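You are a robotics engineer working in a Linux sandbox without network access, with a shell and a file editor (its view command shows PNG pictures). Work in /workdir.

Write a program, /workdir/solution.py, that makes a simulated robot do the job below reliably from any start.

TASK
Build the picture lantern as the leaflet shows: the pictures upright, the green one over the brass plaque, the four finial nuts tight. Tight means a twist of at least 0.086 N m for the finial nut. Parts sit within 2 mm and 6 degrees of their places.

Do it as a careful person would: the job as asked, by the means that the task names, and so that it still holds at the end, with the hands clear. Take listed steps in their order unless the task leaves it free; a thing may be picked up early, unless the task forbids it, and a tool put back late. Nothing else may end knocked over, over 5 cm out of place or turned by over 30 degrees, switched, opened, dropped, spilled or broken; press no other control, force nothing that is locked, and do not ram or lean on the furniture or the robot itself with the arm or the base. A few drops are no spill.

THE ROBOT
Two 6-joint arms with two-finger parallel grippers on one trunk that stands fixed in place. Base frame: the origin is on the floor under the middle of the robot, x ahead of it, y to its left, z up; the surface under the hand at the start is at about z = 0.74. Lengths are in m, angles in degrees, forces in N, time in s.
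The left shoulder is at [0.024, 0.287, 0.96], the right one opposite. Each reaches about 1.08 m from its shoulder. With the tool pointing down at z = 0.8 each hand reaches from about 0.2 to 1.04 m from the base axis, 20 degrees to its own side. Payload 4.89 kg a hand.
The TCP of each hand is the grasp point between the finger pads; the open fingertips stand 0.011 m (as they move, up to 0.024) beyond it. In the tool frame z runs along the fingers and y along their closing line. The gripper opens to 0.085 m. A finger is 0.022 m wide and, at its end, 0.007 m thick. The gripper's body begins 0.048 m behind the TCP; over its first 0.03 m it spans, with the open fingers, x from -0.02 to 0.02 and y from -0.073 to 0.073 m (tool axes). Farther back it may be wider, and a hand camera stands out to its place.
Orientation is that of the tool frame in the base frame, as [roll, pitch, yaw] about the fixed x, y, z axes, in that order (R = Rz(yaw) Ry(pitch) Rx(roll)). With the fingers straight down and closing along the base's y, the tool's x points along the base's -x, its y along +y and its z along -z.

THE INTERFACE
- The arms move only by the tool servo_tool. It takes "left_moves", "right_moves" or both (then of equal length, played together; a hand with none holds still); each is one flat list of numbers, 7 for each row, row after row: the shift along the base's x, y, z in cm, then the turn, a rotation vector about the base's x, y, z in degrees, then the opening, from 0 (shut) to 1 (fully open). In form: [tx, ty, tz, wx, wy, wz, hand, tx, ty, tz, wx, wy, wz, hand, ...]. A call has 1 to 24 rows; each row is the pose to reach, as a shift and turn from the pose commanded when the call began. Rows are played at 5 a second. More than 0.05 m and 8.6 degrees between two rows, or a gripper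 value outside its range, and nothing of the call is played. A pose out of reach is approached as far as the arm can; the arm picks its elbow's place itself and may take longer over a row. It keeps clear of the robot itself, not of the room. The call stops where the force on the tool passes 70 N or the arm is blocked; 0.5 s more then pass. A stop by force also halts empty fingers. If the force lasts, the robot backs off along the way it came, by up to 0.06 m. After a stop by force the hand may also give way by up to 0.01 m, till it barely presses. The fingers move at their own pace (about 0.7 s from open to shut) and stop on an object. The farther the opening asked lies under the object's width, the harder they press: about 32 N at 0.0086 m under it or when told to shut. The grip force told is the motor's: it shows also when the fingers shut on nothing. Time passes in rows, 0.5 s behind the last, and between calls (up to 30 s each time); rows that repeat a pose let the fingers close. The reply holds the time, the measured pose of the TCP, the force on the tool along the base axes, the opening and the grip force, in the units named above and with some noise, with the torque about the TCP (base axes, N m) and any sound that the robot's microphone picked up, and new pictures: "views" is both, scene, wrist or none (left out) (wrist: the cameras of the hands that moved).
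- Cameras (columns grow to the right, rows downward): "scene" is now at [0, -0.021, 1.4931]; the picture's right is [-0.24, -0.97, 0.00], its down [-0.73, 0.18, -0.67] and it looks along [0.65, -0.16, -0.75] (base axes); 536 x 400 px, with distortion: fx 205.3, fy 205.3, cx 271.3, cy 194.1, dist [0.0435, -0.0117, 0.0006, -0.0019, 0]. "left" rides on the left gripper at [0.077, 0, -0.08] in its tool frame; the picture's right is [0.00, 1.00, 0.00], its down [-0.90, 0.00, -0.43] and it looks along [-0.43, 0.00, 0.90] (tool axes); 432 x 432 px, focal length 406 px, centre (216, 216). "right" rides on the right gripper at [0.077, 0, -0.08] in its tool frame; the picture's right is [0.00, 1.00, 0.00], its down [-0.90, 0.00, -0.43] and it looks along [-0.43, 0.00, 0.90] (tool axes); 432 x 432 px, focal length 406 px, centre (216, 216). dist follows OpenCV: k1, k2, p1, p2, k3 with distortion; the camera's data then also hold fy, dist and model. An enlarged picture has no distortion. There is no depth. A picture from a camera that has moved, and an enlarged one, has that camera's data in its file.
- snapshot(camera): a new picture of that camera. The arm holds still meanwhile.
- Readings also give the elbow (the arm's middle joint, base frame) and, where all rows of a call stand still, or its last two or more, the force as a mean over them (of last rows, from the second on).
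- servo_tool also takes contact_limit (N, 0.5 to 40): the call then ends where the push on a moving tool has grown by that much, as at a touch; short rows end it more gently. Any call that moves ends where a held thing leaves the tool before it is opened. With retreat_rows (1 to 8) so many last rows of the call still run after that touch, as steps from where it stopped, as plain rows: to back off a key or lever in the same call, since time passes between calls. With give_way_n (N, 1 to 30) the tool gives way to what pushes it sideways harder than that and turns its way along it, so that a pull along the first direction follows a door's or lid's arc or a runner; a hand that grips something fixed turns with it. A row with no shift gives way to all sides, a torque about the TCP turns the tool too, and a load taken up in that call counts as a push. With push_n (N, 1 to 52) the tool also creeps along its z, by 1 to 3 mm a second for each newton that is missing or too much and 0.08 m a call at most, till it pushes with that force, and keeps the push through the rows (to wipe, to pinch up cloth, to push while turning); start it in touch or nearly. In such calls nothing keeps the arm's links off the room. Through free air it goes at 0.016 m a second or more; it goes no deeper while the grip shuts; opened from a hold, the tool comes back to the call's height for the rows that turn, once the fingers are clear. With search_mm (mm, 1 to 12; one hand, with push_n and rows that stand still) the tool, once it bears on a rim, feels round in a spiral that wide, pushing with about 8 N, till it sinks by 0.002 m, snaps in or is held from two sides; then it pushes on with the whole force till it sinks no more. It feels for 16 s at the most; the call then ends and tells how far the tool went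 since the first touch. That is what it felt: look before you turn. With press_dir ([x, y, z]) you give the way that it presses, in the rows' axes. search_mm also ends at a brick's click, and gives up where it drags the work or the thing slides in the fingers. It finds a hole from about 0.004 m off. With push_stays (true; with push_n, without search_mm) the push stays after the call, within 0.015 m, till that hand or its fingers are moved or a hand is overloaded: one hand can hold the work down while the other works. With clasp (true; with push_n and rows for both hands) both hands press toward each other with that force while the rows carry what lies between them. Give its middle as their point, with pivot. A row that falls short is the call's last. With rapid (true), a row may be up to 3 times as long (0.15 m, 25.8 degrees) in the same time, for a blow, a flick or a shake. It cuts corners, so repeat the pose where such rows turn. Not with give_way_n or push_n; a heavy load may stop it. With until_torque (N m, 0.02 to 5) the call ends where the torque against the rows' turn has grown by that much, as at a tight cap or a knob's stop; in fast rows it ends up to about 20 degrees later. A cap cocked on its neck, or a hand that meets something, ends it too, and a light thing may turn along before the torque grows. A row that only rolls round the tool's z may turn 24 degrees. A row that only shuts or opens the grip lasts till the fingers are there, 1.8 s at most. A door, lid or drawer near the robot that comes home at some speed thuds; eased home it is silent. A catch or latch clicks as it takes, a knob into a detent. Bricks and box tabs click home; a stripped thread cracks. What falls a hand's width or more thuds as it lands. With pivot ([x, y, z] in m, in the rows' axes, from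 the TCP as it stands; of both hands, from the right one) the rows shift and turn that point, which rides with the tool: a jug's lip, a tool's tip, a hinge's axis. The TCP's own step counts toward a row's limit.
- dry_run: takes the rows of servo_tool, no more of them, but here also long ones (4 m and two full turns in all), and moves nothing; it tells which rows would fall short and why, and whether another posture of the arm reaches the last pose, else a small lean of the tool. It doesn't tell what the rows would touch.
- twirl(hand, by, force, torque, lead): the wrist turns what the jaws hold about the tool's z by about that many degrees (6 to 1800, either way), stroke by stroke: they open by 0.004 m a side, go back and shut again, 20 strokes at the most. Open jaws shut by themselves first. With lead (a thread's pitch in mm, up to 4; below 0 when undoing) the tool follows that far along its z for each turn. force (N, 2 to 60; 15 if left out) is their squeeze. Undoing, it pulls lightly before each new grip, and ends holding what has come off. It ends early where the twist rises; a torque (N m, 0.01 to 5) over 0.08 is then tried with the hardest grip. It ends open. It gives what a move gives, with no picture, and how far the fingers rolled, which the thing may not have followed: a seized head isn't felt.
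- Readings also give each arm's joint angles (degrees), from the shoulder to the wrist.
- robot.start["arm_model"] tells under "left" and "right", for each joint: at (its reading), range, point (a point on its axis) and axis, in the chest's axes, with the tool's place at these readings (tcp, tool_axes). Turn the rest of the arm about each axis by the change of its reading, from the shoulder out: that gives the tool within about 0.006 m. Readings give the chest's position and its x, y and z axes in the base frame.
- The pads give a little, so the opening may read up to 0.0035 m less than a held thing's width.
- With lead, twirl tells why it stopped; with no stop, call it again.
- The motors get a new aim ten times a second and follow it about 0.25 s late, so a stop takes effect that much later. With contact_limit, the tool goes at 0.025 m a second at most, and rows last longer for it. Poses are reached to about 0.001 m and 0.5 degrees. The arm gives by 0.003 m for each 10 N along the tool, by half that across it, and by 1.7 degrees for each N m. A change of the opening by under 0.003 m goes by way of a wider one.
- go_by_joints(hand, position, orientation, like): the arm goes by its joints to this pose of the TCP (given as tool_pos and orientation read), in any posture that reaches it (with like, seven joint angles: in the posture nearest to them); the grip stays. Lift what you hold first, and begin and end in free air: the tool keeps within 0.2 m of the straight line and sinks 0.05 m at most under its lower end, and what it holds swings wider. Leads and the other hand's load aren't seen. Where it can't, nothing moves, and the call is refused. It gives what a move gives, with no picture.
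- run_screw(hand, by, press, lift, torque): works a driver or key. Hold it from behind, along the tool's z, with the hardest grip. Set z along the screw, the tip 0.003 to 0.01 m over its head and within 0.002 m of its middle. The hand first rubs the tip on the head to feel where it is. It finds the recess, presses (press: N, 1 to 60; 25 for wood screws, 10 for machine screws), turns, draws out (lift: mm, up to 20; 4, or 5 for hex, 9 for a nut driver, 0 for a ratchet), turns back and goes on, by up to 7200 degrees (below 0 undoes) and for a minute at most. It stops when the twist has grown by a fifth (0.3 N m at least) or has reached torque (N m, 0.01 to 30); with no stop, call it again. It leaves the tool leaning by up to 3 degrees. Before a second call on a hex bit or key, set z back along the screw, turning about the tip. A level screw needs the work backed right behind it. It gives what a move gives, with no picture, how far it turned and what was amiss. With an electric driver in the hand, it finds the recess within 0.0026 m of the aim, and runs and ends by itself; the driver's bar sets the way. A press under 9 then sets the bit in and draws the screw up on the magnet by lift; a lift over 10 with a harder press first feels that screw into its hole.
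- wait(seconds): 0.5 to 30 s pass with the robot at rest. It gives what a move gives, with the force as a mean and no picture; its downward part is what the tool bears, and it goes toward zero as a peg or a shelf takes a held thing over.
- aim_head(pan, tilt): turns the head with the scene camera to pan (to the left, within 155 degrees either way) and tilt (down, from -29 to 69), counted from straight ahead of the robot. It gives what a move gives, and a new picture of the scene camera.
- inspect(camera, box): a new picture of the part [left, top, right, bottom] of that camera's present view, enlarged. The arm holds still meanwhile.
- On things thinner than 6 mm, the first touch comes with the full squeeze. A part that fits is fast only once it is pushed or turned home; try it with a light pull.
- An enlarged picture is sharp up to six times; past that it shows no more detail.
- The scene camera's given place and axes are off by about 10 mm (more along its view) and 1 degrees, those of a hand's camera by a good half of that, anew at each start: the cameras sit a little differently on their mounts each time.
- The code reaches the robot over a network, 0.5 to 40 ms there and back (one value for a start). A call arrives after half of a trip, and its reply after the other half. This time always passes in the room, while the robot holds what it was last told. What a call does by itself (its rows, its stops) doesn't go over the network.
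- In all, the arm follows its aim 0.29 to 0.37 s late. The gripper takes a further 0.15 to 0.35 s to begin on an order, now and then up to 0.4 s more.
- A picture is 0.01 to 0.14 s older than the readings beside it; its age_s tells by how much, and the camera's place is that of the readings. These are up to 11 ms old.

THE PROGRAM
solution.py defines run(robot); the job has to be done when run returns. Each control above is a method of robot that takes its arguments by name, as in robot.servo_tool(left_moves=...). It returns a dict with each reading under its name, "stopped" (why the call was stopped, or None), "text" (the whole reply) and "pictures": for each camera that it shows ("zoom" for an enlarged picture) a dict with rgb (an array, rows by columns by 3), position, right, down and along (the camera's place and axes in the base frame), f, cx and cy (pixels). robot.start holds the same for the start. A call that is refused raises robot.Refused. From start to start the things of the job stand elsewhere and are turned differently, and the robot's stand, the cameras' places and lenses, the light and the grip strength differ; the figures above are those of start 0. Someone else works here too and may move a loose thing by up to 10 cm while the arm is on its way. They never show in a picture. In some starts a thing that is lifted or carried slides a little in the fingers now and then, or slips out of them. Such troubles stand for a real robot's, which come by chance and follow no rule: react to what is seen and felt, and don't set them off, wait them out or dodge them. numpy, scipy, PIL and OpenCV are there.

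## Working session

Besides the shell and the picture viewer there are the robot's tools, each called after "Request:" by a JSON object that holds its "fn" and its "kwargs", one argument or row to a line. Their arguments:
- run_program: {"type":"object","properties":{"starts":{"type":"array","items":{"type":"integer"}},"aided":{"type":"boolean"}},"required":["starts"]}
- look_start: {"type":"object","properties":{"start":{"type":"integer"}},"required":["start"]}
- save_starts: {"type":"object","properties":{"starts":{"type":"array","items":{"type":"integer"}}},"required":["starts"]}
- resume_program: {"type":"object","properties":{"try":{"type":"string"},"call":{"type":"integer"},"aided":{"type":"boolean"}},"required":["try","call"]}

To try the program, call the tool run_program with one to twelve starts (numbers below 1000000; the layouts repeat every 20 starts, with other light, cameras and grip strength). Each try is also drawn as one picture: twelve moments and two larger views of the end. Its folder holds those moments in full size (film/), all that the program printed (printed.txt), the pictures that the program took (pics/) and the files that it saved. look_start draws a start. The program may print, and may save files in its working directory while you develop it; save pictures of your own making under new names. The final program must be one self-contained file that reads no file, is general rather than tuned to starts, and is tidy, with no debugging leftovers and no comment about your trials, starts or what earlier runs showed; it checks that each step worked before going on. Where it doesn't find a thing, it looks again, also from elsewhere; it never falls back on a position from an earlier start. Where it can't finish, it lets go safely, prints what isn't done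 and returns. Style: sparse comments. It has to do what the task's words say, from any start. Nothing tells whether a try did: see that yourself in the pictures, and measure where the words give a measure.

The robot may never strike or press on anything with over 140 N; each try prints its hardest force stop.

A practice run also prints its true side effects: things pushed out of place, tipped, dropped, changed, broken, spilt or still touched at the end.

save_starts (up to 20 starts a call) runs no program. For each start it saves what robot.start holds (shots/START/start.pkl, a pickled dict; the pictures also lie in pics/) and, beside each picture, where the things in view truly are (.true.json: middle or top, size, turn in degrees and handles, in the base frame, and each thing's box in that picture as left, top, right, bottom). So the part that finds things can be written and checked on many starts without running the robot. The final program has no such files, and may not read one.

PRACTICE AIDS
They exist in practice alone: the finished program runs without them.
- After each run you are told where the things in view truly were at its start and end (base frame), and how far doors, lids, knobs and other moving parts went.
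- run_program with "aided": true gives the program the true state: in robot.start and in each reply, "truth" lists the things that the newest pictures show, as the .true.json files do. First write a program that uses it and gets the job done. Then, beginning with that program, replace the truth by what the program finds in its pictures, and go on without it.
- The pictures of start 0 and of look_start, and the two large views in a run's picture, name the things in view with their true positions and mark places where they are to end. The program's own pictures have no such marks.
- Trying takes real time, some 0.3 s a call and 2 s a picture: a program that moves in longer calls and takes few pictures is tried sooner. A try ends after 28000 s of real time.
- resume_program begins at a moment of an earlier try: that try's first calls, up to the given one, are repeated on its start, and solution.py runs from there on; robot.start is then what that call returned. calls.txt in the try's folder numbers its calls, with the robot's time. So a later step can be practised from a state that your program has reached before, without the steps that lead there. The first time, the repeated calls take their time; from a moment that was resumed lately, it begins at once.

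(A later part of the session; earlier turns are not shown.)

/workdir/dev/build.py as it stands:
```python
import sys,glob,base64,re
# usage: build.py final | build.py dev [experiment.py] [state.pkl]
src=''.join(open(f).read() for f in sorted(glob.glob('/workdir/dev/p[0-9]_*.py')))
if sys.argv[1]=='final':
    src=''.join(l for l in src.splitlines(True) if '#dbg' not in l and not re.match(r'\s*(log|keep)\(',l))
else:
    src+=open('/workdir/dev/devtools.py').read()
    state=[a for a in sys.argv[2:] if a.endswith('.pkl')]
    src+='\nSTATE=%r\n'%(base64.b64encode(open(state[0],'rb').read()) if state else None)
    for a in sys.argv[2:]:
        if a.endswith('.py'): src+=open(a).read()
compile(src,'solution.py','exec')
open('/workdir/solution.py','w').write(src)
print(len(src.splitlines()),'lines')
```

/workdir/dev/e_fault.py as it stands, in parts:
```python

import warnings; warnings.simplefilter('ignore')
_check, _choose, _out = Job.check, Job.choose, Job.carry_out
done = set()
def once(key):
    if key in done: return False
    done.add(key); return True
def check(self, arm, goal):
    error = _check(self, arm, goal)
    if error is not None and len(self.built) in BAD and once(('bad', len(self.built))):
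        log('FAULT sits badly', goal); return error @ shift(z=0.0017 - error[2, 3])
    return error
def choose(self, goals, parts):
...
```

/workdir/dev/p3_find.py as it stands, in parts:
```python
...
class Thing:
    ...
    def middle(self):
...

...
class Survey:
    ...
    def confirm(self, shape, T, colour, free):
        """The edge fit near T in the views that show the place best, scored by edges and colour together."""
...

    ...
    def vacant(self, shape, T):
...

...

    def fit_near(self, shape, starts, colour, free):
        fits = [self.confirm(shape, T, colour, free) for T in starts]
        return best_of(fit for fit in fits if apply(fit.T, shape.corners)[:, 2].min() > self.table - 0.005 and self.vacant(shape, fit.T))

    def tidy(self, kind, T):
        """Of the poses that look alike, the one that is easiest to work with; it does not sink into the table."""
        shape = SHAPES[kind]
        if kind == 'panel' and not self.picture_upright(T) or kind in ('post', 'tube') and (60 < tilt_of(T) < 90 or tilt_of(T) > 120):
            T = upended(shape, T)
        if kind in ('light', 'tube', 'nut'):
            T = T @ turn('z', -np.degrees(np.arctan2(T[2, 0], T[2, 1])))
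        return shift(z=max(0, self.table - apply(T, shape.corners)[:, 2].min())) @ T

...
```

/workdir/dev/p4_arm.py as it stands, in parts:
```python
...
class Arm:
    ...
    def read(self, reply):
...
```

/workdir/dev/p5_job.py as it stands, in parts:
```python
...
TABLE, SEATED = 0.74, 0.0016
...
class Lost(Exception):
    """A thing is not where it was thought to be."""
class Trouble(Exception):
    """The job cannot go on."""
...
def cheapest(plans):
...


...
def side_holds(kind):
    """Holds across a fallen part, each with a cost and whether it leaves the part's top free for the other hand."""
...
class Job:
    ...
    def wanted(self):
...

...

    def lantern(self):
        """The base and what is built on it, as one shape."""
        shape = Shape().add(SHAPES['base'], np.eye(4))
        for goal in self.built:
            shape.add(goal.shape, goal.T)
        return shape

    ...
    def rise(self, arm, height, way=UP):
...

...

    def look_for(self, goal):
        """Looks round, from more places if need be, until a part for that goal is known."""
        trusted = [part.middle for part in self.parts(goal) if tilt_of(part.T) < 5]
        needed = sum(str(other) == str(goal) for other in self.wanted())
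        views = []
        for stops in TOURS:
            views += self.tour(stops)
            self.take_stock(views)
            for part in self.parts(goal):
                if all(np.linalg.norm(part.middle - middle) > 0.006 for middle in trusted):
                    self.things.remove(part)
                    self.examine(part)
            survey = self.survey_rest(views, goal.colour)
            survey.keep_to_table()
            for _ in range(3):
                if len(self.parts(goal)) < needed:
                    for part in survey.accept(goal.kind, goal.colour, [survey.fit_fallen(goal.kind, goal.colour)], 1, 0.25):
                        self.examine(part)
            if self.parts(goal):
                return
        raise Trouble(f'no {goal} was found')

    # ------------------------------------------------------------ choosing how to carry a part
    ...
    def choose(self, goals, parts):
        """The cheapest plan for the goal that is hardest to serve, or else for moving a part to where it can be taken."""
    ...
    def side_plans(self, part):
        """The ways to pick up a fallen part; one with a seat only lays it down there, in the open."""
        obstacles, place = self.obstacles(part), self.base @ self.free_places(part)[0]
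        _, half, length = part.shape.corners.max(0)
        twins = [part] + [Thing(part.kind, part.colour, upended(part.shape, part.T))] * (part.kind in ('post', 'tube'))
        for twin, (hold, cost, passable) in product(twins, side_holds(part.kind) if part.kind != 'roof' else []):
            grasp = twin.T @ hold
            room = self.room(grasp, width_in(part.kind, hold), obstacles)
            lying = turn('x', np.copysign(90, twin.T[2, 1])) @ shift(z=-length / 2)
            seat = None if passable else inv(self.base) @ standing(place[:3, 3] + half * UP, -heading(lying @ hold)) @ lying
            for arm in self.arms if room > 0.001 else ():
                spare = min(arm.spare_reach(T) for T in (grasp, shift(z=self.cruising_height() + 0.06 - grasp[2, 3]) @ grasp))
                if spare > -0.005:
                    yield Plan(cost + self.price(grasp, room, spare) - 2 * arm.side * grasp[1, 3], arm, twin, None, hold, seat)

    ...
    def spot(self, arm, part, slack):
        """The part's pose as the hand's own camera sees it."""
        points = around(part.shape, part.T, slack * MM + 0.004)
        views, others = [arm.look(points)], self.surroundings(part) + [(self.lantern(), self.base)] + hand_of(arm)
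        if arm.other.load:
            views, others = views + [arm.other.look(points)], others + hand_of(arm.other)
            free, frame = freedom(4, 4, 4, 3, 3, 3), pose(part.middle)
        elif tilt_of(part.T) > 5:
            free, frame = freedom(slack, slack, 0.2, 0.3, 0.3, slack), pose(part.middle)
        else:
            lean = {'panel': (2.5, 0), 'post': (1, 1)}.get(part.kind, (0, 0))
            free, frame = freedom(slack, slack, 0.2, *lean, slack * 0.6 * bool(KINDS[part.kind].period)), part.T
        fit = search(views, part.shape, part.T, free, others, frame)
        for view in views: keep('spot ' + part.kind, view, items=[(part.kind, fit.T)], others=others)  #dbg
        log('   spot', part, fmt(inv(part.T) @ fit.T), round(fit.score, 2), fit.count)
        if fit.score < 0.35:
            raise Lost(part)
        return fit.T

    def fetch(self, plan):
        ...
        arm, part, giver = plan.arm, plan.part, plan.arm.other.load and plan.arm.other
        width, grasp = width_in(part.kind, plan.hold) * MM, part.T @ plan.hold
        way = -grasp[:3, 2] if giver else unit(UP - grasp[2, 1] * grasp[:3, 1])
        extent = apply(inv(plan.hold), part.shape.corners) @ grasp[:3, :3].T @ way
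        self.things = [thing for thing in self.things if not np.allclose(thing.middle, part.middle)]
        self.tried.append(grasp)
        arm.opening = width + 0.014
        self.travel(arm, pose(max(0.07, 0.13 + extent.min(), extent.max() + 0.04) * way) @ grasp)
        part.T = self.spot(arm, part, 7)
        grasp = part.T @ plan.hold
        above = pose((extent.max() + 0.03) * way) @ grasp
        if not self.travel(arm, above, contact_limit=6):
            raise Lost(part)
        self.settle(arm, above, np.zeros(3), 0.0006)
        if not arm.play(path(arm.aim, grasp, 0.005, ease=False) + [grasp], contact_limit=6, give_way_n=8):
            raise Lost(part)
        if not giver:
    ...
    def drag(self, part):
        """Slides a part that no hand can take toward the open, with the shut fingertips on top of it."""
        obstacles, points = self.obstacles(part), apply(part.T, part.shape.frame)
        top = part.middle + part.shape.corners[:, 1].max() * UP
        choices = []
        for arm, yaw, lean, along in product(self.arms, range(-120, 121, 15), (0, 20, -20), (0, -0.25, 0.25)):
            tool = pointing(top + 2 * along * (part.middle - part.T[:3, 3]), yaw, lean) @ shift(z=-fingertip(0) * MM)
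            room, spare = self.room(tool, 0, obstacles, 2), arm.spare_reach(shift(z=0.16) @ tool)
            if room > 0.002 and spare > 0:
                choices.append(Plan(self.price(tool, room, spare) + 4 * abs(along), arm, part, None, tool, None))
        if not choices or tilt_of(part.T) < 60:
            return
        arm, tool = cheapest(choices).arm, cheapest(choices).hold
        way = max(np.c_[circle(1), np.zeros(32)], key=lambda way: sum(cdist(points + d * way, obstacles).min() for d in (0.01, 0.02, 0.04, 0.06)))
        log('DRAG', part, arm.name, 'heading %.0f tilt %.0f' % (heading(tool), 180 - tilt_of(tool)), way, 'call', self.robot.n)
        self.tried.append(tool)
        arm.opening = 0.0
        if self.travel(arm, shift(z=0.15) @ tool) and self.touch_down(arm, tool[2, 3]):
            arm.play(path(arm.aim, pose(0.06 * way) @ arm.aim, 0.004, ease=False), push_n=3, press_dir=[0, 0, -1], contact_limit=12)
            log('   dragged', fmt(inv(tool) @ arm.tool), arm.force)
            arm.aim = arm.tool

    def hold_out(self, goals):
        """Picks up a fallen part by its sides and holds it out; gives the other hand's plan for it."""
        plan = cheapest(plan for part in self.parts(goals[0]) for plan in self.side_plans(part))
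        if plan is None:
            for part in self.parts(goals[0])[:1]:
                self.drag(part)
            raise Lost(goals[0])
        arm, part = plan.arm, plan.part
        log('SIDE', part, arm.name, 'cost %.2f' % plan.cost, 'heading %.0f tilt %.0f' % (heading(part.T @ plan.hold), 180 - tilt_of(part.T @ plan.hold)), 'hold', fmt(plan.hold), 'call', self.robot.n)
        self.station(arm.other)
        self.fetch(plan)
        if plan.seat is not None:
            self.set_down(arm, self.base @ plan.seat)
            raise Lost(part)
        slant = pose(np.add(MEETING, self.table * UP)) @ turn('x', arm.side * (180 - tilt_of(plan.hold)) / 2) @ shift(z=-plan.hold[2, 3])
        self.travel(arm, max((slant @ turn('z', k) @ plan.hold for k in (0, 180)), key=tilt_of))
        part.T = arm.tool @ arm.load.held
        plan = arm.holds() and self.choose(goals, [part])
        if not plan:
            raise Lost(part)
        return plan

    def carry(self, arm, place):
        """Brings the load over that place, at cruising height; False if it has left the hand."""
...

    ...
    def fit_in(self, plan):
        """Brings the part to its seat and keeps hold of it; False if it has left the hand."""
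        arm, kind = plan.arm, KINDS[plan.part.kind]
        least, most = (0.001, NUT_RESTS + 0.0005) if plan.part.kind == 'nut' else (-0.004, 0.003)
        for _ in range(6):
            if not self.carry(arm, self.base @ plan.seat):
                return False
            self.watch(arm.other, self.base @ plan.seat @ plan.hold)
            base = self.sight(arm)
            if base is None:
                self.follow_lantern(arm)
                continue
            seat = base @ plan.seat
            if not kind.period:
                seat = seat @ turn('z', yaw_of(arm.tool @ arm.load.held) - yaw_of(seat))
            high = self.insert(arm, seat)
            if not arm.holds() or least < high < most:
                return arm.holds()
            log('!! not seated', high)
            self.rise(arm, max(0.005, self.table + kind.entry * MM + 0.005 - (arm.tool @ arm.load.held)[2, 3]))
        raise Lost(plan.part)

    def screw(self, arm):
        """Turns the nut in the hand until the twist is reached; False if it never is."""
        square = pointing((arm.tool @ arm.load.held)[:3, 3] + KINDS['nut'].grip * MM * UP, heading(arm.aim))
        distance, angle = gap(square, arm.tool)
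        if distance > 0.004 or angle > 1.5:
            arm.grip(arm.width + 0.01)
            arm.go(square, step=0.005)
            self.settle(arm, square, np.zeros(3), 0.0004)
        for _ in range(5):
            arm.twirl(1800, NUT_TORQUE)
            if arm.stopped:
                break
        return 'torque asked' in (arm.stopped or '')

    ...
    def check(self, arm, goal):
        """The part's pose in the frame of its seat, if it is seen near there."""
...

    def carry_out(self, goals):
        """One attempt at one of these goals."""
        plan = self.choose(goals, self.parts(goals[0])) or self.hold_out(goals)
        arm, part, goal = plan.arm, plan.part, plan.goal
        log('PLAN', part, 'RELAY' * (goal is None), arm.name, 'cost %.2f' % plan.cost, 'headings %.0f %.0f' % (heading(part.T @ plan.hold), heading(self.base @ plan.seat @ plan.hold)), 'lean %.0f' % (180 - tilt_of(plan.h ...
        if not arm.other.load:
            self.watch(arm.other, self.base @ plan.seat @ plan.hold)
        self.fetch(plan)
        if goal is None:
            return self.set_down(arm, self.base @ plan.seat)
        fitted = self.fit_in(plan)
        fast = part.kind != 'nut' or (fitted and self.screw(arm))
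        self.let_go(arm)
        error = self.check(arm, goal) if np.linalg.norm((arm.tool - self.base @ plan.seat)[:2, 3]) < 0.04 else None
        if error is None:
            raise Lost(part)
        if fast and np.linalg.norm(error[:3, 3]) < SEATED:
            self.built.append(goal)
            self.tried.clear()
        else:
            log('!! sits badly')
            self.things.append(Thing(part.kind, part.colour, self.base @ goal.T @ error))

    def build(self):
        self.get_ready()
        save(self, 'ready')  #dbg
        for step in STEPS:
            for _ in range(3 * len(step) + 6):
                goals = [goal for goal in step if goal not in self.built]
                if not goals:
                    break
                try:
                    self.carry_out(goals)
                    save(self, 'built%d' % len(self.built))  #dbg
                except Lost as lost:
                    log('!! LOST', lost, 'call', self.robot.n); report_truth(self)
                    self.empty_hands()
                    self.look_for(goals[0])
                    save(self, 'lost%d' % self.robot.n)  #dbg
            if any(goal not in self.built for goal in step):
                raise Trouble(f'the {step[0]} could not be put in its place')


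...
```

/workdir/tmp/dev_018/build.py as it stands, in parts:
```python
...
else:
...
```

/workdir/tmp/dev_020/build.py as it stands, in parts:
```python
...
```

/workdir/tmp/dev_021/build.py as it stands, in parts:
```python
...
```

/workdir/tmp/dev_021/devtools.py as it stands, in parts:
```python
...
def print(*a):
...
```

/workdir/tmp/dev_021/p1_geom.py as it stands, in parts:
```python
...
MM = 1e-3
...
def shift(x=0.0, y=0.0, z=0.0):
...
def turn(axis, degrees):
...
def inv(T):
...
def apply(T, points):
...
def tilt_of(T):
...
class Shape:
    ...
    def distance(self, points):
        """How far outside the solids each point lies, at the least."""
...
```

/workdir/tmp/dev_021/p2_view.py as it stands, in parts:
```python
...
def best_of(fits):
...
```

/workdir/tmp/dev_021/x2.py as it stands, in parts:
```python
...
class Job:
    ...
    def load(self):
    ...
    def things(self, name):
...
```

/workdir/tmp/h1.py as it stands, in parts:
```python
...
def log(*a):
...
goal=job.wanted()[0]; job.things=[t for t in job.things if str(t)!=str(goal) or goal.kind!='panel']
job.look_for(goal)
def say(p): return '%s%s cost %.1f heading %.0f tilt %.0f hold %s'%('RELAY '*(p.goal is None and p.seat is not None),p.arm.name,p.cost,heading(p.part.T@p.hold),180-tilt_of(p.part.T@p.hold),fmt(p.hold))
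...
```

```bash
cd /workdir && awk '/PLAN nut.*call 500/{c=26} c>0{print; c--}' runs/024_start138/log.txt | cut -c1-200; echo; awk '/PLAN blue panel.*call 334/{c=3} c>0{print; c--}' runs/024_start136/log.txt | cut -c1-200; for s in 137 139; do echo "== $s"; grep -E "FAULT|!!|Stopped|twirl:" runs/024_start$s/log.txt | cut -c1-60 | head -22 | tr '\n' '|'; echo; done; grep -B12 -A10 "not seated 0.00404" runs/024_start136/log.txt | cut -c1-150
```

```text
PLAN nut  left cost 2.88 headings -2 9 lean 0 call 500 1114.4
   spot nut [-0.35 -0.66  0.12] mm [-0. -0. -0.] deg 0.7 151
   settle [0.17] miss [-0.144 -0.088  0.472] angle 0.2
   spot nut [ 0.23 -0.26  0.11] mm [ 0. -0. -0.] deg 0.57 218
   gripped 0.0174 [ 0.    0.25 -0.09] [ 0.14 -0.52  0.07] mm [-0.   -0.2   0.03] deg
   base by left [-0.22 -0.3  -0.11] mm [-0.    0.06  0.27] deg 0.78 509 fine [0.05 0.08 0.03] mm [-0.    0.   -0.08] deg 0.51 34
   base by right [-0.72 -0.98  0.47] mm [-0.03  0.04  0.15] deg 0.72 992 fine [ 0.05  0.22 -0.  ] mm [-0.    0.   -0.01] deg 0.74 131
   held change [ 0.01  0.56 -0.9 ] mm [ 0.03  0.03 -0.06] deg 0.76 47
   [512] servo_tool: stopped in row 5 (left hand): touch
!! not seated 0.022790867781826596
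   base by left [-0.12 -0.16 -0.2 ] mm [-0.    0.04  0.06] deg 0.79 500 fine [-0.06  0.05  0.  ] mm [-0.   -0.   -0.01] deg 0.46 29
   base by right [-0.51 -0.79  0.51] mm [-0.03  0.03 -0.06] deg 0.73 992 fine [0.05 0.23 0.01] mm [-0.    0.   -0.01] deg 0.74 130
   held change [ 0.07 -0.01  0.17] mm [ 0.01  0.02 -0.13] deg 0.75 46
   [517] servo_tool: stopped in row 4 (left hand): touch
!! not seated 0.02307477103521194
   base by left [ 0.    0.03 -0.13] mm [-0.01 -0.    0.01] deg 0.8 562 fine [-0.01  0.02  0.02] mm [-0.   -0.    0.05] deg 0.49 35
   base by right [-0.35 -0.73  0.55] mm [-0.03  0.04 -0.11] deg 0.73 991 fine [ 0.05  0.22 -0.  ] mm [ 0.   -0.   -0.01] deg 0.75 132
   held change [ 0.02 -0.01  0.04] mm [ 0.02  0.02 -0.1 ] deg 0.75 47
   [522] servo_tool: stopped in row 5 (left hand): touch
!! not seated 0.023085893166273186
   base by left [-0.05  0.02 -0.2 ] mm [-0.02  0.06 -0.04] deg 0.77 507 fine [0.04 0.22 0.02] mm [-0.    0.   -0.15] deg 0.59 32
   base by right [-0.35 -0.77  0.54] mm [-0.03  0.04 -0.17] deg 0.73 990 fine [ 0.05  0.22 -0.01] mm [ 0.   -0.   -0.01] deg 0.74 132
   held change [-0.04 -0.   -0.08] mm [ 0.03  0.03 -0.1 ] deg 0.7 46
   [527] servo_tool: stopped in row 5 (left hand): touch
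!! not seated 0.0230313161597967
   base by left [ 0.04 -0.29 -0.09] mm [0.   0.05 0.14] deg 0.78 509 fine [-0.12 -0.19 -0.01] mm [ 0.   -0.    0.24] deg 0.5 31

PLAN blue panel  left cost 6.93 headings -23 -23 lean 0 call 334 650.8
   spot blue panel [ 1.71 -3.88 -0.  ] mm [ 0.27  0.   -0.14] deg 0.31 108
!! LOST blue panel call 336
== 137
FAULT sits badly light|!! sits badly|!! LOST light call 95|!! LOST light call 129|!! travel left None [  0.93 -43.28  78.88] mm [14.54 45.11 -|!! travel left None [ -2.04 -41.88  77.61] mm [14.53 45.12 -|!! travel left None [ -5.01 -40.07  76.35] mm [14.01 45.66 -|!! LOST light call 175|FAULT relay tube|FAULT sits badly tube|!! sits badly|FAULT sits badly post|!! sits badly|FAULT relay post|FAULT base [651.13  28.55 740.02] mm [   0.      0.   -120.8|FAULT sits badly blue panel|!! sits badly|FAULT base [651.63  28.27 740.02] mm [   0.     0.  -120.6] |FAULT sits badly green panel|!! sits badly|FAULT sits badly roof|!! sits badly|
== 139
FAULT sits badly light|!! sits badly|FAULT relay tube|FAULT sits badly tube|!! sits badly|FAULT sits badly post|!! sits badly|FAULT relay post|!! LOST post call 258|FAULT base [459.98  40.5  739.45] mm [  0.     0.   166.08] |!! travel left None [-1.66  2.01  3.13] mm [ 0.05  0.4  -0.2|!! travel left None [-1.66  2.01  3.13] mm [ 0.1   0.4  -0.1|!! travel left None [-1.66  2.01  3.13] mm [ 0.1   0.4  -0.1|!! sits badly|FAULT sits badly blue panel|!! sits badly|FAULT base [459.56  40.97 739.45] mm [  0.     0.   166.14] |FAULT sits badly green panel|!! sits badly|!! LOST roof call 531|FAULT sits badly roof|!! sits badly|
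PLAN post  left cost 2.01 headings -22 -22 lean 0 call 206 399.2
   spot post [-0.37 -1.   -0.61] mm [ 0.02 -0.07  0.03] deg 0.61 370
   settle [0.18] miss [ 0.064 -0.17  -0.336] angle 0.14
   spot post [ 0.39  0.89 -1.16] mm [ 0.37  0.01 -0.14] deg 0.65 437
   gripped 0.018 [-0.15 -0.6   0.26] [-0.06 -0.37  0.35] mm [ 0.1   0.01 -0.1 ] deg
   base by left [-0.6  -0.22 -0.07] mm [ 0.16 -0.1   0.22] deg 0.79 577 fine [ 0.07  0.23 -0.01] mm [-0.    0.   -0.06] deg 0.87 225
   base by right [-0.41 -0.4   0.02] mm [-0.04  0.03  0.1 ] deg 0.81 743 fine [ 0.02  0.06 -0.01] mm [-0.    0.   -0.04] deg 0.85 345
   held change [ 0.28  1.03 -0.89] mm [ 0.32 -0.4  -1.17] deg 0.68 388
   settle [0.49, 0.57, 0.46, 0.38, 0.29] miss [ 0.261  0.126 -0.104] angle 0.2
   [227] servo_tool: stopped in row 10 (left hand): touch
   touch [0.09 0.04 4.04] mm [0.06 0.29 0.03] deg [-0.3 -0.7  0.7]
   wiggled [0.48 0.1  4.04] mm [-0.04  0.18  0.03] deg [0.1 1.4 0.2]
!! not seated 0.004040660187202838
   base by left [ 0.03 -0.58  0.22] mm [ 0.12 -0.09  0.05] deg 0.8 569 fine [0.06 0.22 0.  ] mm [-0.    0.   -0.07] deg 0.88 223
   base by right [ 0.03 -0.42 -0.03] mm [-0.05  0.04 -0.07] deg 0.81 743 fine [0.02 0.06 0.01] mm [-0.    0.   -0.03] deg 0.85 343
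   held change [-0.07  0.15 -1.61] mm [ 0.02  0.05 -0.32] deg 0.69 390
   settle [0.15] miss [0.145 0.044 0.108] angle 0.38
   [237] servo_tool: stopped in row 11 (left hand): touch
   touch [-0.46  0.36  2.35] mm [ 0.12  0.34 -0.28] deg [ 0.  -0.1  1.5]
   wiggled [0.15 0.55 0.25] mm [ 0.12  0.24 -0.28] deg [ 0.4  0.6 -0.6]
   base by left [ 0.1   0.35 -0.45] mm [0.06 0.03 0.07] deg 0.73 919 fine [0.12 0.07 0.22] mm [-0.02  0.01 -0.17] deg 0.81 452
   base by right [-0.19 -0.11 -0.11] mm [-0.11  0.05  0.01] deg 0.8 1091 fine [0.08 0.07 0.07] mm [-0.01  0.   -0.04] deg 0.83 455
   placed [-0.38  0.23 -0.36] mm [ 0.03 -0.01  1.18] deg 0.75 507
```

```bash
cd /workdir && awk '/FAULT sits badly light/{c=1} /FAULT relay tube/{c=0} c>0{print}' runs/024_start137/log.txt | grep -vE "find lantern|STOCK|base by" | cut -c1-230 | head -50; echo; awk '/FAULT relay post/{c=1} /FAULT sits badly blue/{c=0} c>0{print}' runs/024_start139/log.txt | grep -vE "find lantern|STOCK|TRUTH" | cut -c1-170 | tail -52
```

```text
FAULT sits badly light
!! sits badly
== saved built0 at call 72 time 138.9
PLAN light  left cost 5.18 headings -31 -31 lean 0 call 72 138.9
   spot light [-0.44 -1.06 -0.66] mm [-0. -0.  0.] deg 0.66 373
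   settle [0.6] miss [-0.593 -0.051  0.264] angle 0.22
   spot light [ 0.48  0.47 -0.76] mm [-0. -0. -0.] deg 0.74 353
   gripped 0.038 [-0.18  0.11  0.56] [-0.05 -0.22 -0.64] mm [-0.12  0.18 -0.03] deg
   held change [ 0.43  0.26 -1.26] mm [-0.22 -0.81 -0.24] deg 0.84 267
   [84] servo_tool: stopped in row 4 (left hand): the held thing left the tool; the commanded pose is now the measured one
   perched [ 0.41 -8.51  2.2 ] mm [ 6.65 -1.86 -2.82] deg 0.26 232
   placed [-1.75 -2.01 -2.73] mm [ 0.04  0.09 -0.11] deg 0.13 207
   perched [ 7.75 -8.05  5.09] mm [ 4.49 -5.51 -7.31] deg 0.25 232
   placed [ 1.18 -1.23 -1.39] mm [0.44 0.09 0.02] deg 0.14 182
   perched [-5.91 -8.09  4.15] mm [ 2.75 -5.69 -0.27] deg 0.24 219
   placed [-0.59 -1.67 -2.93] mm [ 0.43 -0.23 -0.09] deg 0.16 183
!! LOST light call 95
TRUTH base [0.65, 0.027, 0.799] y-121 t0; light [0.626, 0.028, 0.778] y-91 t0; tube [0.809, -0.012, 0.77] y-16 t0; post [0.735, -0.175, 0.792] y-70 t0; post [0.75, -0.217, 0.792] y-70 t0; post [0.765, -0.26, 0.792] y-70 t0; post [
   examine light tilt 177 [0.626 0.028 0.758] 0.84 -> 0.79 [625.93  28.36 775.9 ] mm [179.59   0.04  98.59] deg
== saved lost124 at call 124 time 231.5
DRAG light left heading 30 tilt 0 [-0.831  0.556  0.   ] call 124
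   [128] servo_tool: stopped in row 7 (left hand): touch
   dragged [24.85 53.54 -8.49] mm [-0.   0.1 -0.3] deg [3.2 0.2 0.3]
!! LOST light call 129
TRUTH base [0.645, 0.03, 0.804] y-121 t5; light [0.597, 0.048, 0.778] y-99 t5; tube [0.809, -0.012, 0.77] y-16 t0; post [0.735, -0.175, 0.792] y-70 t0; post [0.75, -0.217, 0.792] y-70 t0; post [0.765, -0.26, 0.792] y-70 t0; post [
   examine light tilt 178 [0.601 0.047 0.758] 0.84 -> 0.81 [600.95  47.19 776.21] mm [179.74   0.25 100.98] deg
== saved lost158 at call 158 time 310.3
SIDE light left cost 26.80 heading -32 tilt 45 hold [ -0.   -13.72  -5.22] mm [  0. -45. -90.] deg call 158
   spot light [-0.2  -0.33 -0.36] mm [-0.26  0.   -2.42] deg 0.71 224
   settle [0.4] miss [ 0.317 -0.249  0.329] angle 0.38
   spot light [-0.03 -0.05 -0.29] mm [-0.96  0.11  0.29] deg 0.64 237
   gripped 0.0381 [-0.15  0.32  0.26] [ 0.06 -0.03 -0.43] mm [ 0.16 -0.18 -0.02] deg
!! travel left None [  0.93 -43.28  78.88] mm [14.54 45.11 -0.52] deg to [476.93 140.12 863.21] mm [ 0.36 44.72  0.26] deg call 168
!! travel left None [ -2.04 -41.88  77.61] mm [14.53 45.12 -0.53] deg to [476.93 140.12 863.21] mm [ 0.36 44.72  0.26] deg call 170
!! travel left None [ -5.01 -40.07  76.35] mm [14.01 45.66 -0.56] deg to [476.93 140.12 863.21] mm [ 0.36 44.72  0.26] deg call 172
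   [174] servo_tool: heard: thud
!! LOST light call 175
TRUTH base [0.649, 0.028, 0.799] y-121 t0; light [0.439, 0.008, 0.759] y-148 t90; tube [0.809, -0.012, 0.77] y-16 t0; post [0.735, -0.175, 0.792] y-70 t0; post [0.75, -0.217, 0.792] y-70 t0; post [0.765, -0.26, 0.792] y-70 t0; pos
   examine light tilt 90 [0.44  0.008 0.76 ] 0.84 -> 0.81 [449.37  -7.54 759.14] mm [  89.95   -4.67 -147.96] deg
== saved lost204 at call 204 time 394.7
SIDE light right cost 1.75 heading -58 tilt 0 hold [ 0.  15.4  8.5] mm [ 90. -90.   0.] deg call 204
   spot light [-0.1   0.07  0.3 ] mm [ 0.09  0.07 -0.12] deg 0.74 319
   settle [0.43] miss [ 0.342  0.252 -0.292] angle 0.09
   spot light [ 0.23  0.1  -0.03] mm [ 0.14 -0.02  0.04] deg 0.73 401
   gripped 0.0375 [ 0.15  0.16 -0.02] [-0.11 -0.12  0.31] mm [-0.08  0.04  0.01] deg
PLAN light  left cost 10.86 headings 0 -31 lean 0 call 214 420.9
   spot light [ 0.31 -0.72 -0.07] mm [-0.11 -0.12 -3.84] deg 0.8 619
   settle [0.25] miss [0.189 0.162 0.419] angle 0.29
   gripped 0.0378 [-0.05  0.13  0.03] [-0.07 -0.07  0.05] mm [0.16 0.02 0.25] deg
   make way right

   base by left [-4.89  5.3  -0.43] mm [ 0.01 -0.03  2.26] deg 0.14 1088 fine [-0.09 -0.09 -0.03] mm [ 0.   -0.   -0.31] deg 0.09 268
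   base by right [-0.21  0.32 -0.68] mm [ 0.   -0.09  0.04] deg 0.68 909 fine [ 0.16 -0.09  0.14] mm [ 0.   -0.    0.08] deg 0.82 252
   base by left [-1.26  1.76 -1.4 ] mm [ 0.08 -0.06  0.09] deg 0.81 934 fine [ 0.18 -0.19  0.05] mm [ 0.01 -0.   -0.01] deg 0.8 260
   held change [-0.79  0.68 -0.24] mm [0.31 0.27 0.37] deg 0.79 602
   settle [0.29] miss [-0.037 -0.285 -0.212] angle 0.29
   [339] servo_tool: stopped in row 11 (right hand): touch
   touch [-0.21 -0.55  2.7 ] mm [-0.13 -0.13 -0.22] deg [-0.4 -0.1  0.3]
   wiggled [-0.16 -0.33  2.6 ] mm [-0.13 -0.13 -0.22] deg [0.2 0.7 0.7]
   base by right [-0.25 -0.33 -0.9 ] mm [ 0.05 -0.12 -0.47] deg 0.66 1310 fine [0.28 0.04 0.27] mm [-0.    0.01  0.15] deg 0.68 224
   base by left [-1.25  1.51 -1.55] mm [ 0.09 -0.07 -0.42] deg 0.74 1323 fine [ 0.25 -0.42  0.19] mm [ 0.01 -0.    0.09] deg 0.65 264
   placed [0.9  0.12 2.34] mm [-0.01 -0.84 -0.94] deg 0.79 630
   base by right [ 0.06 -0.24 -0.45] mm [ 0.06 -0.05 -0.04] deg 0.69 1239 fine [ 0.08 -0.01  0.11] mm [-0.    0.   -0.01] deg 0.78 250
   base by left [-1.27  1.81 -1.57] mm [ 0.09 -0.08 -0.11] deg 0.75 1328 fine [ 0.3  -0.44  0.23] mm [ 0.01 -0.    0.08] deg 0.71 273
   placed [0.55 0.21 2.33] mm [ 0.06 -0.67  0.33] deg 0.74 644
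   face right -54.50209436532872 15 + 30 0 0
   base by right [-0.55  0.35 -1.09] mm [ 0.01 -0.12 -0.07] deg 0.68 1270 fine [ 0.31 -0.07  0.29] mm [-0.01  0.    0.12] deg 0.73 236
   base by left [-1.37  2.   -1.63] mm [ 0.09 -0.08 -0.05] deg 0.74 1321 fine [ 0.24 -0.4   0.2 ] mm [0.01 0.   0.08] deg 0.65 258
   placed [0.78 0.04 2.5 ] mm [ 0.03 -0.74  0.01] deg 0.76 555
!! sits badly
== saved built5 at call 351 time 679.8
PLAN post  left cost 1.63 headings -14 -14 lean 0 call 351 679.8
   spot post [ 0.55 -0.1   0.03] mm [-0.05 -0.21 -0.04] deg 0.76 362
   settle [0.24] miss [-0.201 -0.126  0.243] angle 0.19
   spot post [-0.13  0.27 -0.26] mm [-0.    0.39 -0.13] deg 0.87 587
   gripped 0.018 [ 0.03 -0.02 -0.05] [-0.14 -0.12  0.28] mm [-0.08 -0.04 -0.17] deg
   base by left [ 0.32  0.07 -0.87] mm [ 0.03 -0.04  0.25] deg 0.7 923 fine [ 0.17 -0.09  0.21] mm [0.   0.   0.11] deg 0.83 242
   base by right [ 0.51 -1.04 -0.84] mm [0.03 0.02 0.48] deg 0.73 956 fine [-0.04  0.04  0.05] mm [-0.   0.  -0.1] deg 0.83 188
   held change [-0.54  0.38 -0.98] mm [ 0.09 -0.02  0.02] deg 0.81 526
   settle [0.57, 0.43, 0.5, 0.36, 0.45, 0.58, 0.29] miss [-0.194 -0.211  0.556] angle 0.13
   [374] servo_tool: stopped in row 13 (left hand): touch
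   touch [-0.31  0.02  0.1 ] mm [ 0.04 -0.03  0.12] deg [0.3 0.7 0.5]
   wiggled [-0.23  0.31  0.1 ] mm [ 0.04 -0.13  0.12] deg [-1.3  0.8  0.4]
   base by left [-0.44  0.01 -1.19] mm [ 0.05 -0.12 -0.17] deg 0.69 1256 fine [0.19 0.08 0.2 ] mm [-0.01  0.01  0.16] deg 0.74 195
   base by right [-0.11 -1.12 -1.02] mm [0.11 0.04 0.2 ] deg 0.71 1403 fine [0.07 0.16 0.22] mm [-0.    0.01 -0.16] deg 0.78 208
   placed [-0.25  0.23  0.01] mm [-0.    0.04 -0.87] deg 0.79 559
== saved built6 at call 380 time 733.3
PLAN blue panel  left cost 3.79 headings 9 76 lean 0 call 380 733.3
   spot blue panel [-0.06  1.95 -0.08] mm [ 0.88 -0.    0.08] deg 0.76 134
   settle [0.8, 0.52] miss [-0.136 -0.501  0.047] angle 0.45
   spot blue panel [ 0.13  0.08 -0.01] mm [ 0.12 -0.    0.05] deg 0.82 157
   gripped 0.0034 [-0.01  0.03 -0.15] [-0.3   0.1  -0.15] mm [0.15 0.21 0.25] deg
   base by left [ 0.44 -0.48 -1.19] mm [-0.05 -0.07 -0.09] deg 0.71 820 fine [0.03 0.07 0.25] mm [-0.01  0.    0.19] deg 0.78 145
   base by right [ 0.22 -1.13 -0.93] mm [0.05 0.03 0.11] deg 0.69 1083 fine [0.03 0.07 0.06] mm [ 0.    0.   -0.09] deg 0.83 135
   held change [-0.02 -0.5  -5.44] mm [-0.38  0.2   0.21] deg 0.88 212
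   settle [0.4] miss [-0.026  0.399  0.347] angle 0.15
   [396] servo_tool: stopped in row 12 (left hand): touch
   touch [0.2  0.63 1.85] mm [0.04 0.14 0.04] deg [-0.6 -0.3  0.4]
   wiggled [-0.04  1.19  1.75] mm [0.04 0.14 0.14] deg [ 0.1 -0.8  2.9]
   face left 75.9 15 + 30 0 0
   base by left [ 0.14 -0.31 -0.48] mm [-0.   -0.06 -0.06] deg 0.68 1439 fine [0.25 0.08 0.13] mm [-0.01 -0.   -0.02] deg 0.84 254
   base by right [-0.36 -0.46 -0.71] mm [0.12 0.01 0.  ] deg 0.71 1492 fine [0.15 0.1  0.13] mm [-0.    0.01 -0.04] deg 0.77 200
   placed [ 0.   -0.67  0.29] mm [ 0.08 -0.11 -0.1 ] deg 0.85 111
```

```bash
cd /workdir && python3 - <<'E'
p='dev/p3_find.py'; s=open(p).read()
old=s[s.index("    def fit_near(self"):s.index("    def tidy(self")]
new='''    def fit_near(self, shape, starts, colour, free):
        """The best fit near the starts that sinks neither into the table nor into a known thing."""
        def possible(T):
            points = apply(T, shape.corners)
            depths = [other.distance(apply(inv(place), points)).min() for other, place in self.taken]
            return min(depths + [points[:, 2].min() - self.table]) > -0.006 and self.vacant(shape, T)

        return best_of(fit for fit in (self.confirm(shape, T, colour, free) for T in starts) if possible(fit.T))

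'''
s=s.replace(old,new)
open(p,'w').write(s)

p='dev/p5_job.py'; s=open(p).read()
s=s.replace("""    def lantern(self):
""","""    def on_lantern(self, part):
        return np.abs(apply(inv(self.base), part.middle)[:2]).max() < 0.056 and part.middle[2] < self.table + 0.16

    def lantern(self):
""")
s=s.replace("""            lying = turn('x', np.copysign(90, twin.T[2, 1])) @ shift(z=-length / 2)
""","""            lying = turn('x', np.copysign(90, -hold[1, 2])) @ shift(z=-length / 2)
""")
s=s.replace("""        if not choices or tilt_of(part.T) < 60:
""","""        if not choices or abs(tilt_of(part.T) - 90) > 30 or points[:, 2].min() > self.table + 0.005:
""")
s=s.replace("""        if fit.score < 0.35:
            raise Lost(part)
        return fit.T
""","""        if fit.score < 0.35 and not self.on_lantern(part):
            raise Lost(part)
        return fit.T if fit.score > 0.35 else part.T
""")
s=s.replace("part.T = self.spot(arm, part, 7)","part.T = self.spot(arm, part, 2 if self.on_lantern(part) else 7)")
s=s.replace("""    def hold_out(self, goals):
        \"\"\"Picks up a fallen part by its sides and holds it out; gives the other hand's plan for it.\"\"\"
        plan = cheapest(plan for part in self.parts(goals[0]) for plan in self.side_plans(part))
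        if plan is None:
            for part in self.parts(goals[0])[:1]:
""","""    def hold_out(self, goals, parts):
        \"\"\"Picks up a fallen part by its sides and holds it out; gives the other hand's plan for it.\"\"\"
        plan = cheapest(plan for part in parts for plan in self.side_plans(part))
        if plan is None:
            for part in parts[:1]:
""")
old=s[s.index("    def carry_out(self, goals):"):s.index("        arm, part, goal = plan.arm, plan.part, plan.goal")]
new='''    def review(self, arm, goal, fast):
        """Counts the goal as built, or notes its part as one to be fitted again; False if none is seen there."""
        error = self.check(arm, goal)
        if error is not None and fast and np.linalg.norm(error[:3, 3]) < SEATED:
            self.built.append(goal)
            self.tried.clear()
        elif error is not None:
            log('!! sits badly')
            self.things.append(Thing(goal.kind, goal.colour, self.base @ goal.T @ error))
        return error is not None

    def carry_out(self, goals):
        """One attempt at one of these goals."""
        parts = self.parts(goals[0])
        parts = [part for part in parts if self.on_lantern(part)] or parts
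        plan = self.choose(goals, parts) or self.hold_out(goals, parts)
'''
s=s.replace(old,new)
old=s[s.index("        error = self.check(arm, goal) if np.linalg.norm"):s.index("    def build(self):")]
new='''        if np.linalg.norm((arm.tool - self.base @ plan.seat)[:2, 3]) > 0.04 or not self.review(arm, goal, fast):
            raise Lost(part)

'''
s=s.replace(old,new)
s=s.replace("""    def look_for(self, goal):
        \"\"\"Looks round, from more places if need be, until a part for that goal is known.\"\"\"
        trusted""","""    def look_for(self, goals):
        \"\"\"Looks round, from more places if need be, until a part for these goals is known.\"\"\"
        goal = goals[0]
        trusted""")
s=s.replace("""        needed = sum(str(other) == str(goal) for other in self.wanted())
""","")
s=s.replace("if len(self.parts(goal)) < needed:","if len(self.parts(goal)) < len(goals):")
s=s.replace("""        raise Trouble(f'no {goal} was found')
""","""        if not any(self.review(arm, seat, goal.kind != 'nut') for arm, seat in product(self.arms, goals)):
            raise Trouble(f'no {goal} was found')
""")
s=s.replace("self.look_for(goals[0])","self.look_for(goals)")
old=s[s.index("        for _ in range(6):\n            if not self.carry(arm, self.base @ plan.seat):"):s.index("    def screw(self, arm):")]
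new=old.replace("""        for _ in range(6):
""","""        blocked = 0
        for _ in range(6):
""").replace("""            self.rise(arm, max(0.005, self.table + kind.entry * MM + 0.005 - (arm.tool @ arm.load.held)[2, 3]))
""","""            depth = self.table + kind.entry * MM - (arm.tool @ arm.load.held)[2, 3]
            self.rise(arm, max(0, depth) + 0.005)
            blocked += depth < -0.004
            if blocked > 1:
                break
""")
s=s.replace(old,new)
open(p,'w').write(s)
E
grep -n "def check" -A 3 dev/p5_job.py; python3 - <<'E'
exec(open('/workdir/dev/lib.py').read())
for k in ('post','panel','nut','light','tube'):
    t=[tilt_of(turn('x', np.copysign(90, -h[1, 2]))@h) for h,c,p in side_holds(k)]; print(k,len(t),min(t),sum(p for h,c,p in side_holds(k)))
E
sed -i 's/job.look_for(goal)/job.look_for([g for g in job.wanted() if str(g)==str(goal)])/; s/if str(t)!=str(goal) or goal.kind!=.panel.\]/if str(t)!=str(goal) or goal.kind in ("post","nut")]/' tmp/h1.py; python3 tmp/h1.py 024_start137 built0 95
```

```text
759:    def check(self, arm, goal):
760-        """The part's pose in the frame of its seat, if it is seen near there."""
761-        error, start = None, heading(arm.aim)
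762-        for more in (0, 40, -40):
post 588 135.0 178
panel 588 135.0 186
nut 168 135.0 24
light 252 135.0 64
tube 396 135.0 116
stock 17
   examine light tilt 2 [0.626 0.028 0.779] 0.6 -> 0.69 [626.    28.37 759.84] mm [  0.15   0.03 -17.86] deg
      upright 0.57 [625.63  28.56 760.03] mm [  0.54   1.82 -11.98] deg
light [0.626 0.028 0.778] 0 left cost 7.0 heading 56 tilt 0 hold [-0. -0. 29.] mm [-180.    0. -120.] deg
```

```bash
cd /workdir && (timeout 570 python3 tmp/g2.py panel > tmp/g2a.txt 2>&1 &); timeout 500 python3 tmp/g2.py post nut roof light tube 2>&1 | grep -v "^ *upright" | cut -c1-260 | sed 's/truth.*examine.*1.0 -> \(....\).*deg/\1/' | paste - - | cut -c1-56 | paste - - ; sed 's/truth.*examine.*1.0 -> \(....\).*deg/\1/' tmp/g2a.txt | paste - - | cut -c1-56 | paste - -; python3 dev/build.py dev dev/e_fault.py
```

```text
123_02 0.71	      -> err 0.3 tilt 90 side right cost 5.8	123_03 0.65	      -> err 0.4 tilt 90 side right cost 0.8
123_04 0.61	      -> err 0.4 tilt 90 side right cost 1.8	123_12 0.84	      -> err 0.3 tilt 90 side left cost 6.4 
125_03 0.71	      -> err 0.9 tilt 96 side right cost 0.8	125_04 0.7 	      -> err 62.5 tilt 96 side right cost 0.
126_02 0.64	      -> err 0.6 tilt 96 side right cost 0.5	126_04 0.65	      -> err 0.7 tilt 96 side right cost 1.0
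126_11 0.8 	      -> err 0.7 tilt 90  LAY DOWN RELAY lef	128_02 0.71	      -> err 0.6 tilt 96 side right cost 1.4
128_03 0.75	      -> err 1.0 tilt 96  NO PLAN	128_04 0.67	      -> err 1.0 tilt 96 side right cost 0.8
128_12 0.85	      -> err 0.3 tilt 90 side left cost 2.4 	129_02 0.55	      -> err 0.5 tilt 90 side right cost 5.0
129_03 0.45	      -> err 5.9 tilt 91 side right cost 2.5	129_04 0.51	      -> err 1.5 tilt 90 side right cost 8.0
129_10 0.66	      -> err 1.3 tilt 9  direct right cost 1	131_12 0.8 	      -> err 0.5 tilt 90 side right cost 2.5
123_06 0.87	      -> err 1.2 tilt 89 side right cost 6.6	123_07 0.75	      -> err 1.0 tilt 89 side left cost 3.6 
123_08 0.86	      -> err 0.9 tilt 89 side left cost 2.2 	125_07 0.66	      -> err 1.9 tilt 43  LAY DOWN RELAY lef
125_08 0.57	      -> err 0.4 tilt 23  direct left cost 2	126_06 0.48	      -> err 0.6 tilt 43 side left cost 5.3 
127_07 0.62	      -> err 1.5 tilt 16  LAY DOWN RELAY lef	127_08 0.83	      -> err 0.9 tilt 42 side left cost 3.1 
127_09 0.75	      -> err 0.2 tilt 33  direct left cost 7	128_06 0.81	      -> err 0.3 tilt 18  direct left cost 7
128_07 0.88	      -> err 0.3 tilt 78 side left cost 2.7 	129_06 0.74	      -> err 0.3 tilt 89 side left cost 4.4 
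129_07 0.78	      -> err 1.1 tilt 74 side left cost 3.8 	
1820 lines
```

Request:
{"fn": "run_program", "kwargs": {
  "starts": [140,141,142,143],
  "aided": true
}}

```text
start 140: the program ran to its end; ended at 2520 s after 770 calls; force stops 0; side effects: none; picture: runs/025_start140/film.png
truly, at the start (base frame, m): lantern base middle [0.696, -0.139, 0.799], turned 6.0 degrees; battery tea light middle [0.736, -0.007, 0.758], turned 159.0 degrees; diffuser tube middle [0.695, -0.279, 0.77], turned -143.0 degrees; corner post middle [0.809, -0.29, 0.792], turned -104.0 degrees; corner post middle [0.798, -0.334, 0.792], turned -104.0 degrees; corner post middle [0.787, -0.378, 0.792], turned -104.0 degrees; corner post middle [0.776, -0.421, 0.792], turned -104.0 degrees; spring panel middle [0.747, 0.137, 0.786], turned 0.0 degrees; summer panel middle [0.747, 0.241, 0.786], turned 0.0 degrees; autumn panel middle [0.746, 0.085, 0.786], turned 0.0 degrees; winter panel middle [0.747, 0.192, 0.786], turned 0.0 degrees; lantern roof middle [0.66, -0.456, 0.76], turned 75.0 degrees; finial nut middle [0.569, -0.103, 0.752], turned -179.0 degrees; finial nut middle [0.823, 0.057, 0.752], turned 150.0 degrees; finial nut middle [0.55, 0.245, 0.752], turned 144.0 degrees; finial nut middle [0.605, 0.112, 0.752], turned 136.0 degrees
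truly, at the end (base frame, m): lantern base middle [0.697, -0.139, 0.799], turned 2.0 degrees; corner post middle [0.739, -0.177, 0.8], turned -87.0 degrees; corner post middle [0.658, -0.18, 0.8], turned -88.0 degrees; corner post middle [0.655, -0.1, 0.8], turned -178.0 degrees; spring panel middle [0.699, -0.178, 0.801], turned 3.0 degrees; winter panel middle [0.657, -0.141, 0.801], turned -88.0 degrees; lantern roof middle [0.697, -0.138, 0.864], turned 92.0 degrees; finial nut middle [0.735, -0.097, 0.862], turned 145.0 degrees; finial nut middle [0.659, -0.18, 0.862], turned 135.0 degrees; finial nut middle [0.655, -0.1, 0.862], turned 119.0 degrees; finial nut middle [0.738, -0.177, 0.862], turned 118.0 degrees

start 141: the program ran to its end; ended at 2297 s after 698 calls; force stops 0; side effects: none; picture: runs/025_start141/film.png
truly, at the start (base frame, m): lantern base middle [0.501, 0.025, 0.799], turned 18.0 degrees; battery tea light middle [0.515, -0.212, 0.758], turned -57.0 degrees; diffuser tube middle [0.667, -0.215, 0.77], turned -124.0 degrees; corner post middle [0.727, -0.297, 0.792], turned -80.0 degrees; corner post middle [0.735, -0.342, 0.792], turned -80.0 degrees; corner post middle [0.743, -0.386, 0.792], turned -80.0 degrees; corner post middle [0.751, -0.43, 0.792], turned -80.0 degrees; spring panel middle [0.558, 0.204, 0.786], turned 7.0 degrees; summer panel middle [0.545, 0.307, 0.786], turned 7.0 degrees; autumn panel middle [0.565, 0.152, 0.786], turned 7.0 degrees; winter panel middle [0.551, 0.258, 0.786], turned 7.0 degrees; lantern roof middle [0.599, -0.396, 0.76], turned -13.0 degrees; finial nut middle [0.393, -0.128, 0.752], turned -69.0 degrees; finial nut middle [0.639, -0.047, 0.752], turned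 118.0 degrees; finial nut middle [0.52, -0.082, 0.752], turned -171.0 degrees; finial nut middle [0.683, -0.083, 0.752], turned -60.0 degrees
truly, at the end (base frame, m): lantern base middle [0.503, 0.03, 0.799], turned 15.0 degrees; corner post middle [0.531, 0.08, 0.8], turned 16.0 degrees; corner post middle [0.454, 0.058, 0.8], turned 15.0 degrees; corner post middle [0.475, -0.019, 0.8], turned 14.0 degrees; autumn panel middle [0.493, 0.068, 0.801], turned 16.0 degrees; winter panel middle [0.464, 0.02, 0.801], turned -75.0 degrees; lantern roof middle [0.502, 0.03, 0.864], turned 15.0 degrees; finial nut middle [0.552, 0.002, 0.862], turned -76.0 degrees; finial nut middle [0.453, 0.058, 0.862], turned 109.0 degrees; finial nut middle [0.475, -0.019, 0.862], turned -167.0 degrees; finial nut middle [0.531, 0.08, 0.862], turned -51.0 degrees

start 142: the program ran to its end; ended at 2243 s after 675 calls; force stops 0; side effects: none; picture: runs/025_start142/film.png
truly, at the start (base frame, m): lantern base middle [0.79, 0.007, 0.799], turned -130.0 degrees; battery tea light middle [0.606, -0.236, 0.758], turned -120.0 degrees; diffuser tube middle [0.511, -0.128, 0.77], turned -135.0 degrees; corner post middle [0.817, -0.2, 0.792], turned -89.0 degrees; corner post middle [0.817, -0.245, 0.792], turned -89.0 degrees; corner post middle [0.818, -0.29, 0.792], turned -89.0 degrees; corner post middle [0.818, -0.335, 0.792], turned -89.0 degrees; spring panel middle [0.83, 0.285, 0.786], turned 18.0 degrees; summer panel middle [0.798, 0.384, 0.786], turned 18.0 degrees; autumn panel middle [0.845, 0.235, 0.786], turned 18.0 degrees; winter panel middle [0.813, 0.337, 0.786], turned 18.0 degrees; lantern roof middle [0.705, -0.193, 0.76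], turned -91.0 degrees; finial nut middle [0.514, -0.066, 0.752], turned 15.0 degrees; finial nut middle [0.633, 0.192, 0.752], turned -111.0 degrees; finial nut middle [0.665, 0.072, 0.752], turned -154.0 degrees; finial nut middle [0.651, 0.26, 0.752], turned 38.0 degrees
truly, at the end (base frame, m): lantern base middle [0.799, 0.012, 0.799], turned -134.0 degrees; corner post middle [0.743, 0.01, 0.8], turned -133.0 degrees; corner post middle [0.801, -0.045, 0.8], turned -44.0 degrees; corner post middle [0.856, 0.012, 0.8], turned 46.0 degrees; corner post middle [0.798, 0.067, 0.8], turned 136.0 degrees; spring panel middle [0.771, 0.038, 0.801], turned 46.0 degrees; summer panel middle [0.772, -0.018, 0.801], turned -44.0 degrees; winter panel middle [0.828, 0.04, 0.801], turned -43.0 degrees; lantern roof middle [0.8, 0.011, 0.864], turned -134.0 degrees; finial nut middle [0.743, 0.01, 0.862], turned -43.0 degrees; finial nut middle [0.798, 0.068, 0.862], turned -179.0 degrees; finial nut middle [0.856, 0.012, 0.862], turned 148.0 degrees; finial nut middle [0.801, -0.046, 0.863], turned 81.0 degrees

start 143: the program ran to its end; ended at 2272 s after 655 calls; force stops 0; side effects: none; picture: runs/025_start143/film.png
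truly, at the start (base frame, m): lantern base middle [0.69, -0.014, 0.799], turned 88.0 degrees; battery tea light middle [0.536, -0.031, 0.758], turned -147.0 degrees; diffuser tube middle [0.649, -0.371, 0.77], turned -135.0 degrees; corner post middle [0.839, -0.255, 0.792], turned -100.0 degrees; corner post middle [0.831, -0.299, 0.792], turned -100.0 degrees; corner post middle [0.823, -0.344, 0.792], turned -100.0 degrees; corner post middle [0.815, -0.388, 0.792], turned -100.0 degrees; spring panel middle [0.654, 0.158, 0.786], turned -6.0 degrees; summer panel middle [0.664, 0.261, 0.786], turned -6.0 degrees; autumn panel middle [0.649, 0.106, 0.786], turned -6.0 degrees; winter panel middle [0.66, 0.212, 0.786], turned -6.0 degrees; lantern roof middle [0.635, -0.232, 0.76], turned -157.0 degrees; finial nut middle [0.78, -0.144, 0.752], turned 108.0 degrees; finial nut middle [0.764, 0.283, 0.752], turned 57.0 degrees; finial nut middle [0.531, 0.128, 0.752], turned -119.0 degrees; finial nut middle [0.705, 0.421, 0.752], turned 65.0 degrees
truly, at the end (base frame, m): lantern base middle [0.688, -0.011, 0.799], turned 87.0 degrees; corner post middle [0.649, 0.031, 0.8], turned 178.0 degrees; corner post middle [0.725, -0.053, 0.8], turned 178.0 degrees; corner post middle [0.646, -0.049, 0.8], turned 177.0 degrees; autumn panel middle [0.648, -0.009, 0.801], turned 88.0 degrees; winter panel middle [0.685, -0.051, 0.801], turned -2.0 degrees; lantern roof middle [0.687, -0.01, 0.864], turned 177.0 degrees; finial nut middle [0.649, 0.031, 0.862], turned 52.0 degrees; finial nut middle [0.645, -0.049, 0.862], turned 27.0 degrees; finial nut middle [0.725, -0.053, 0.862], turned -134.0 degrees; finial nut middle [0.729, 0.027, 0.862], turned 45.0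 degrees
```

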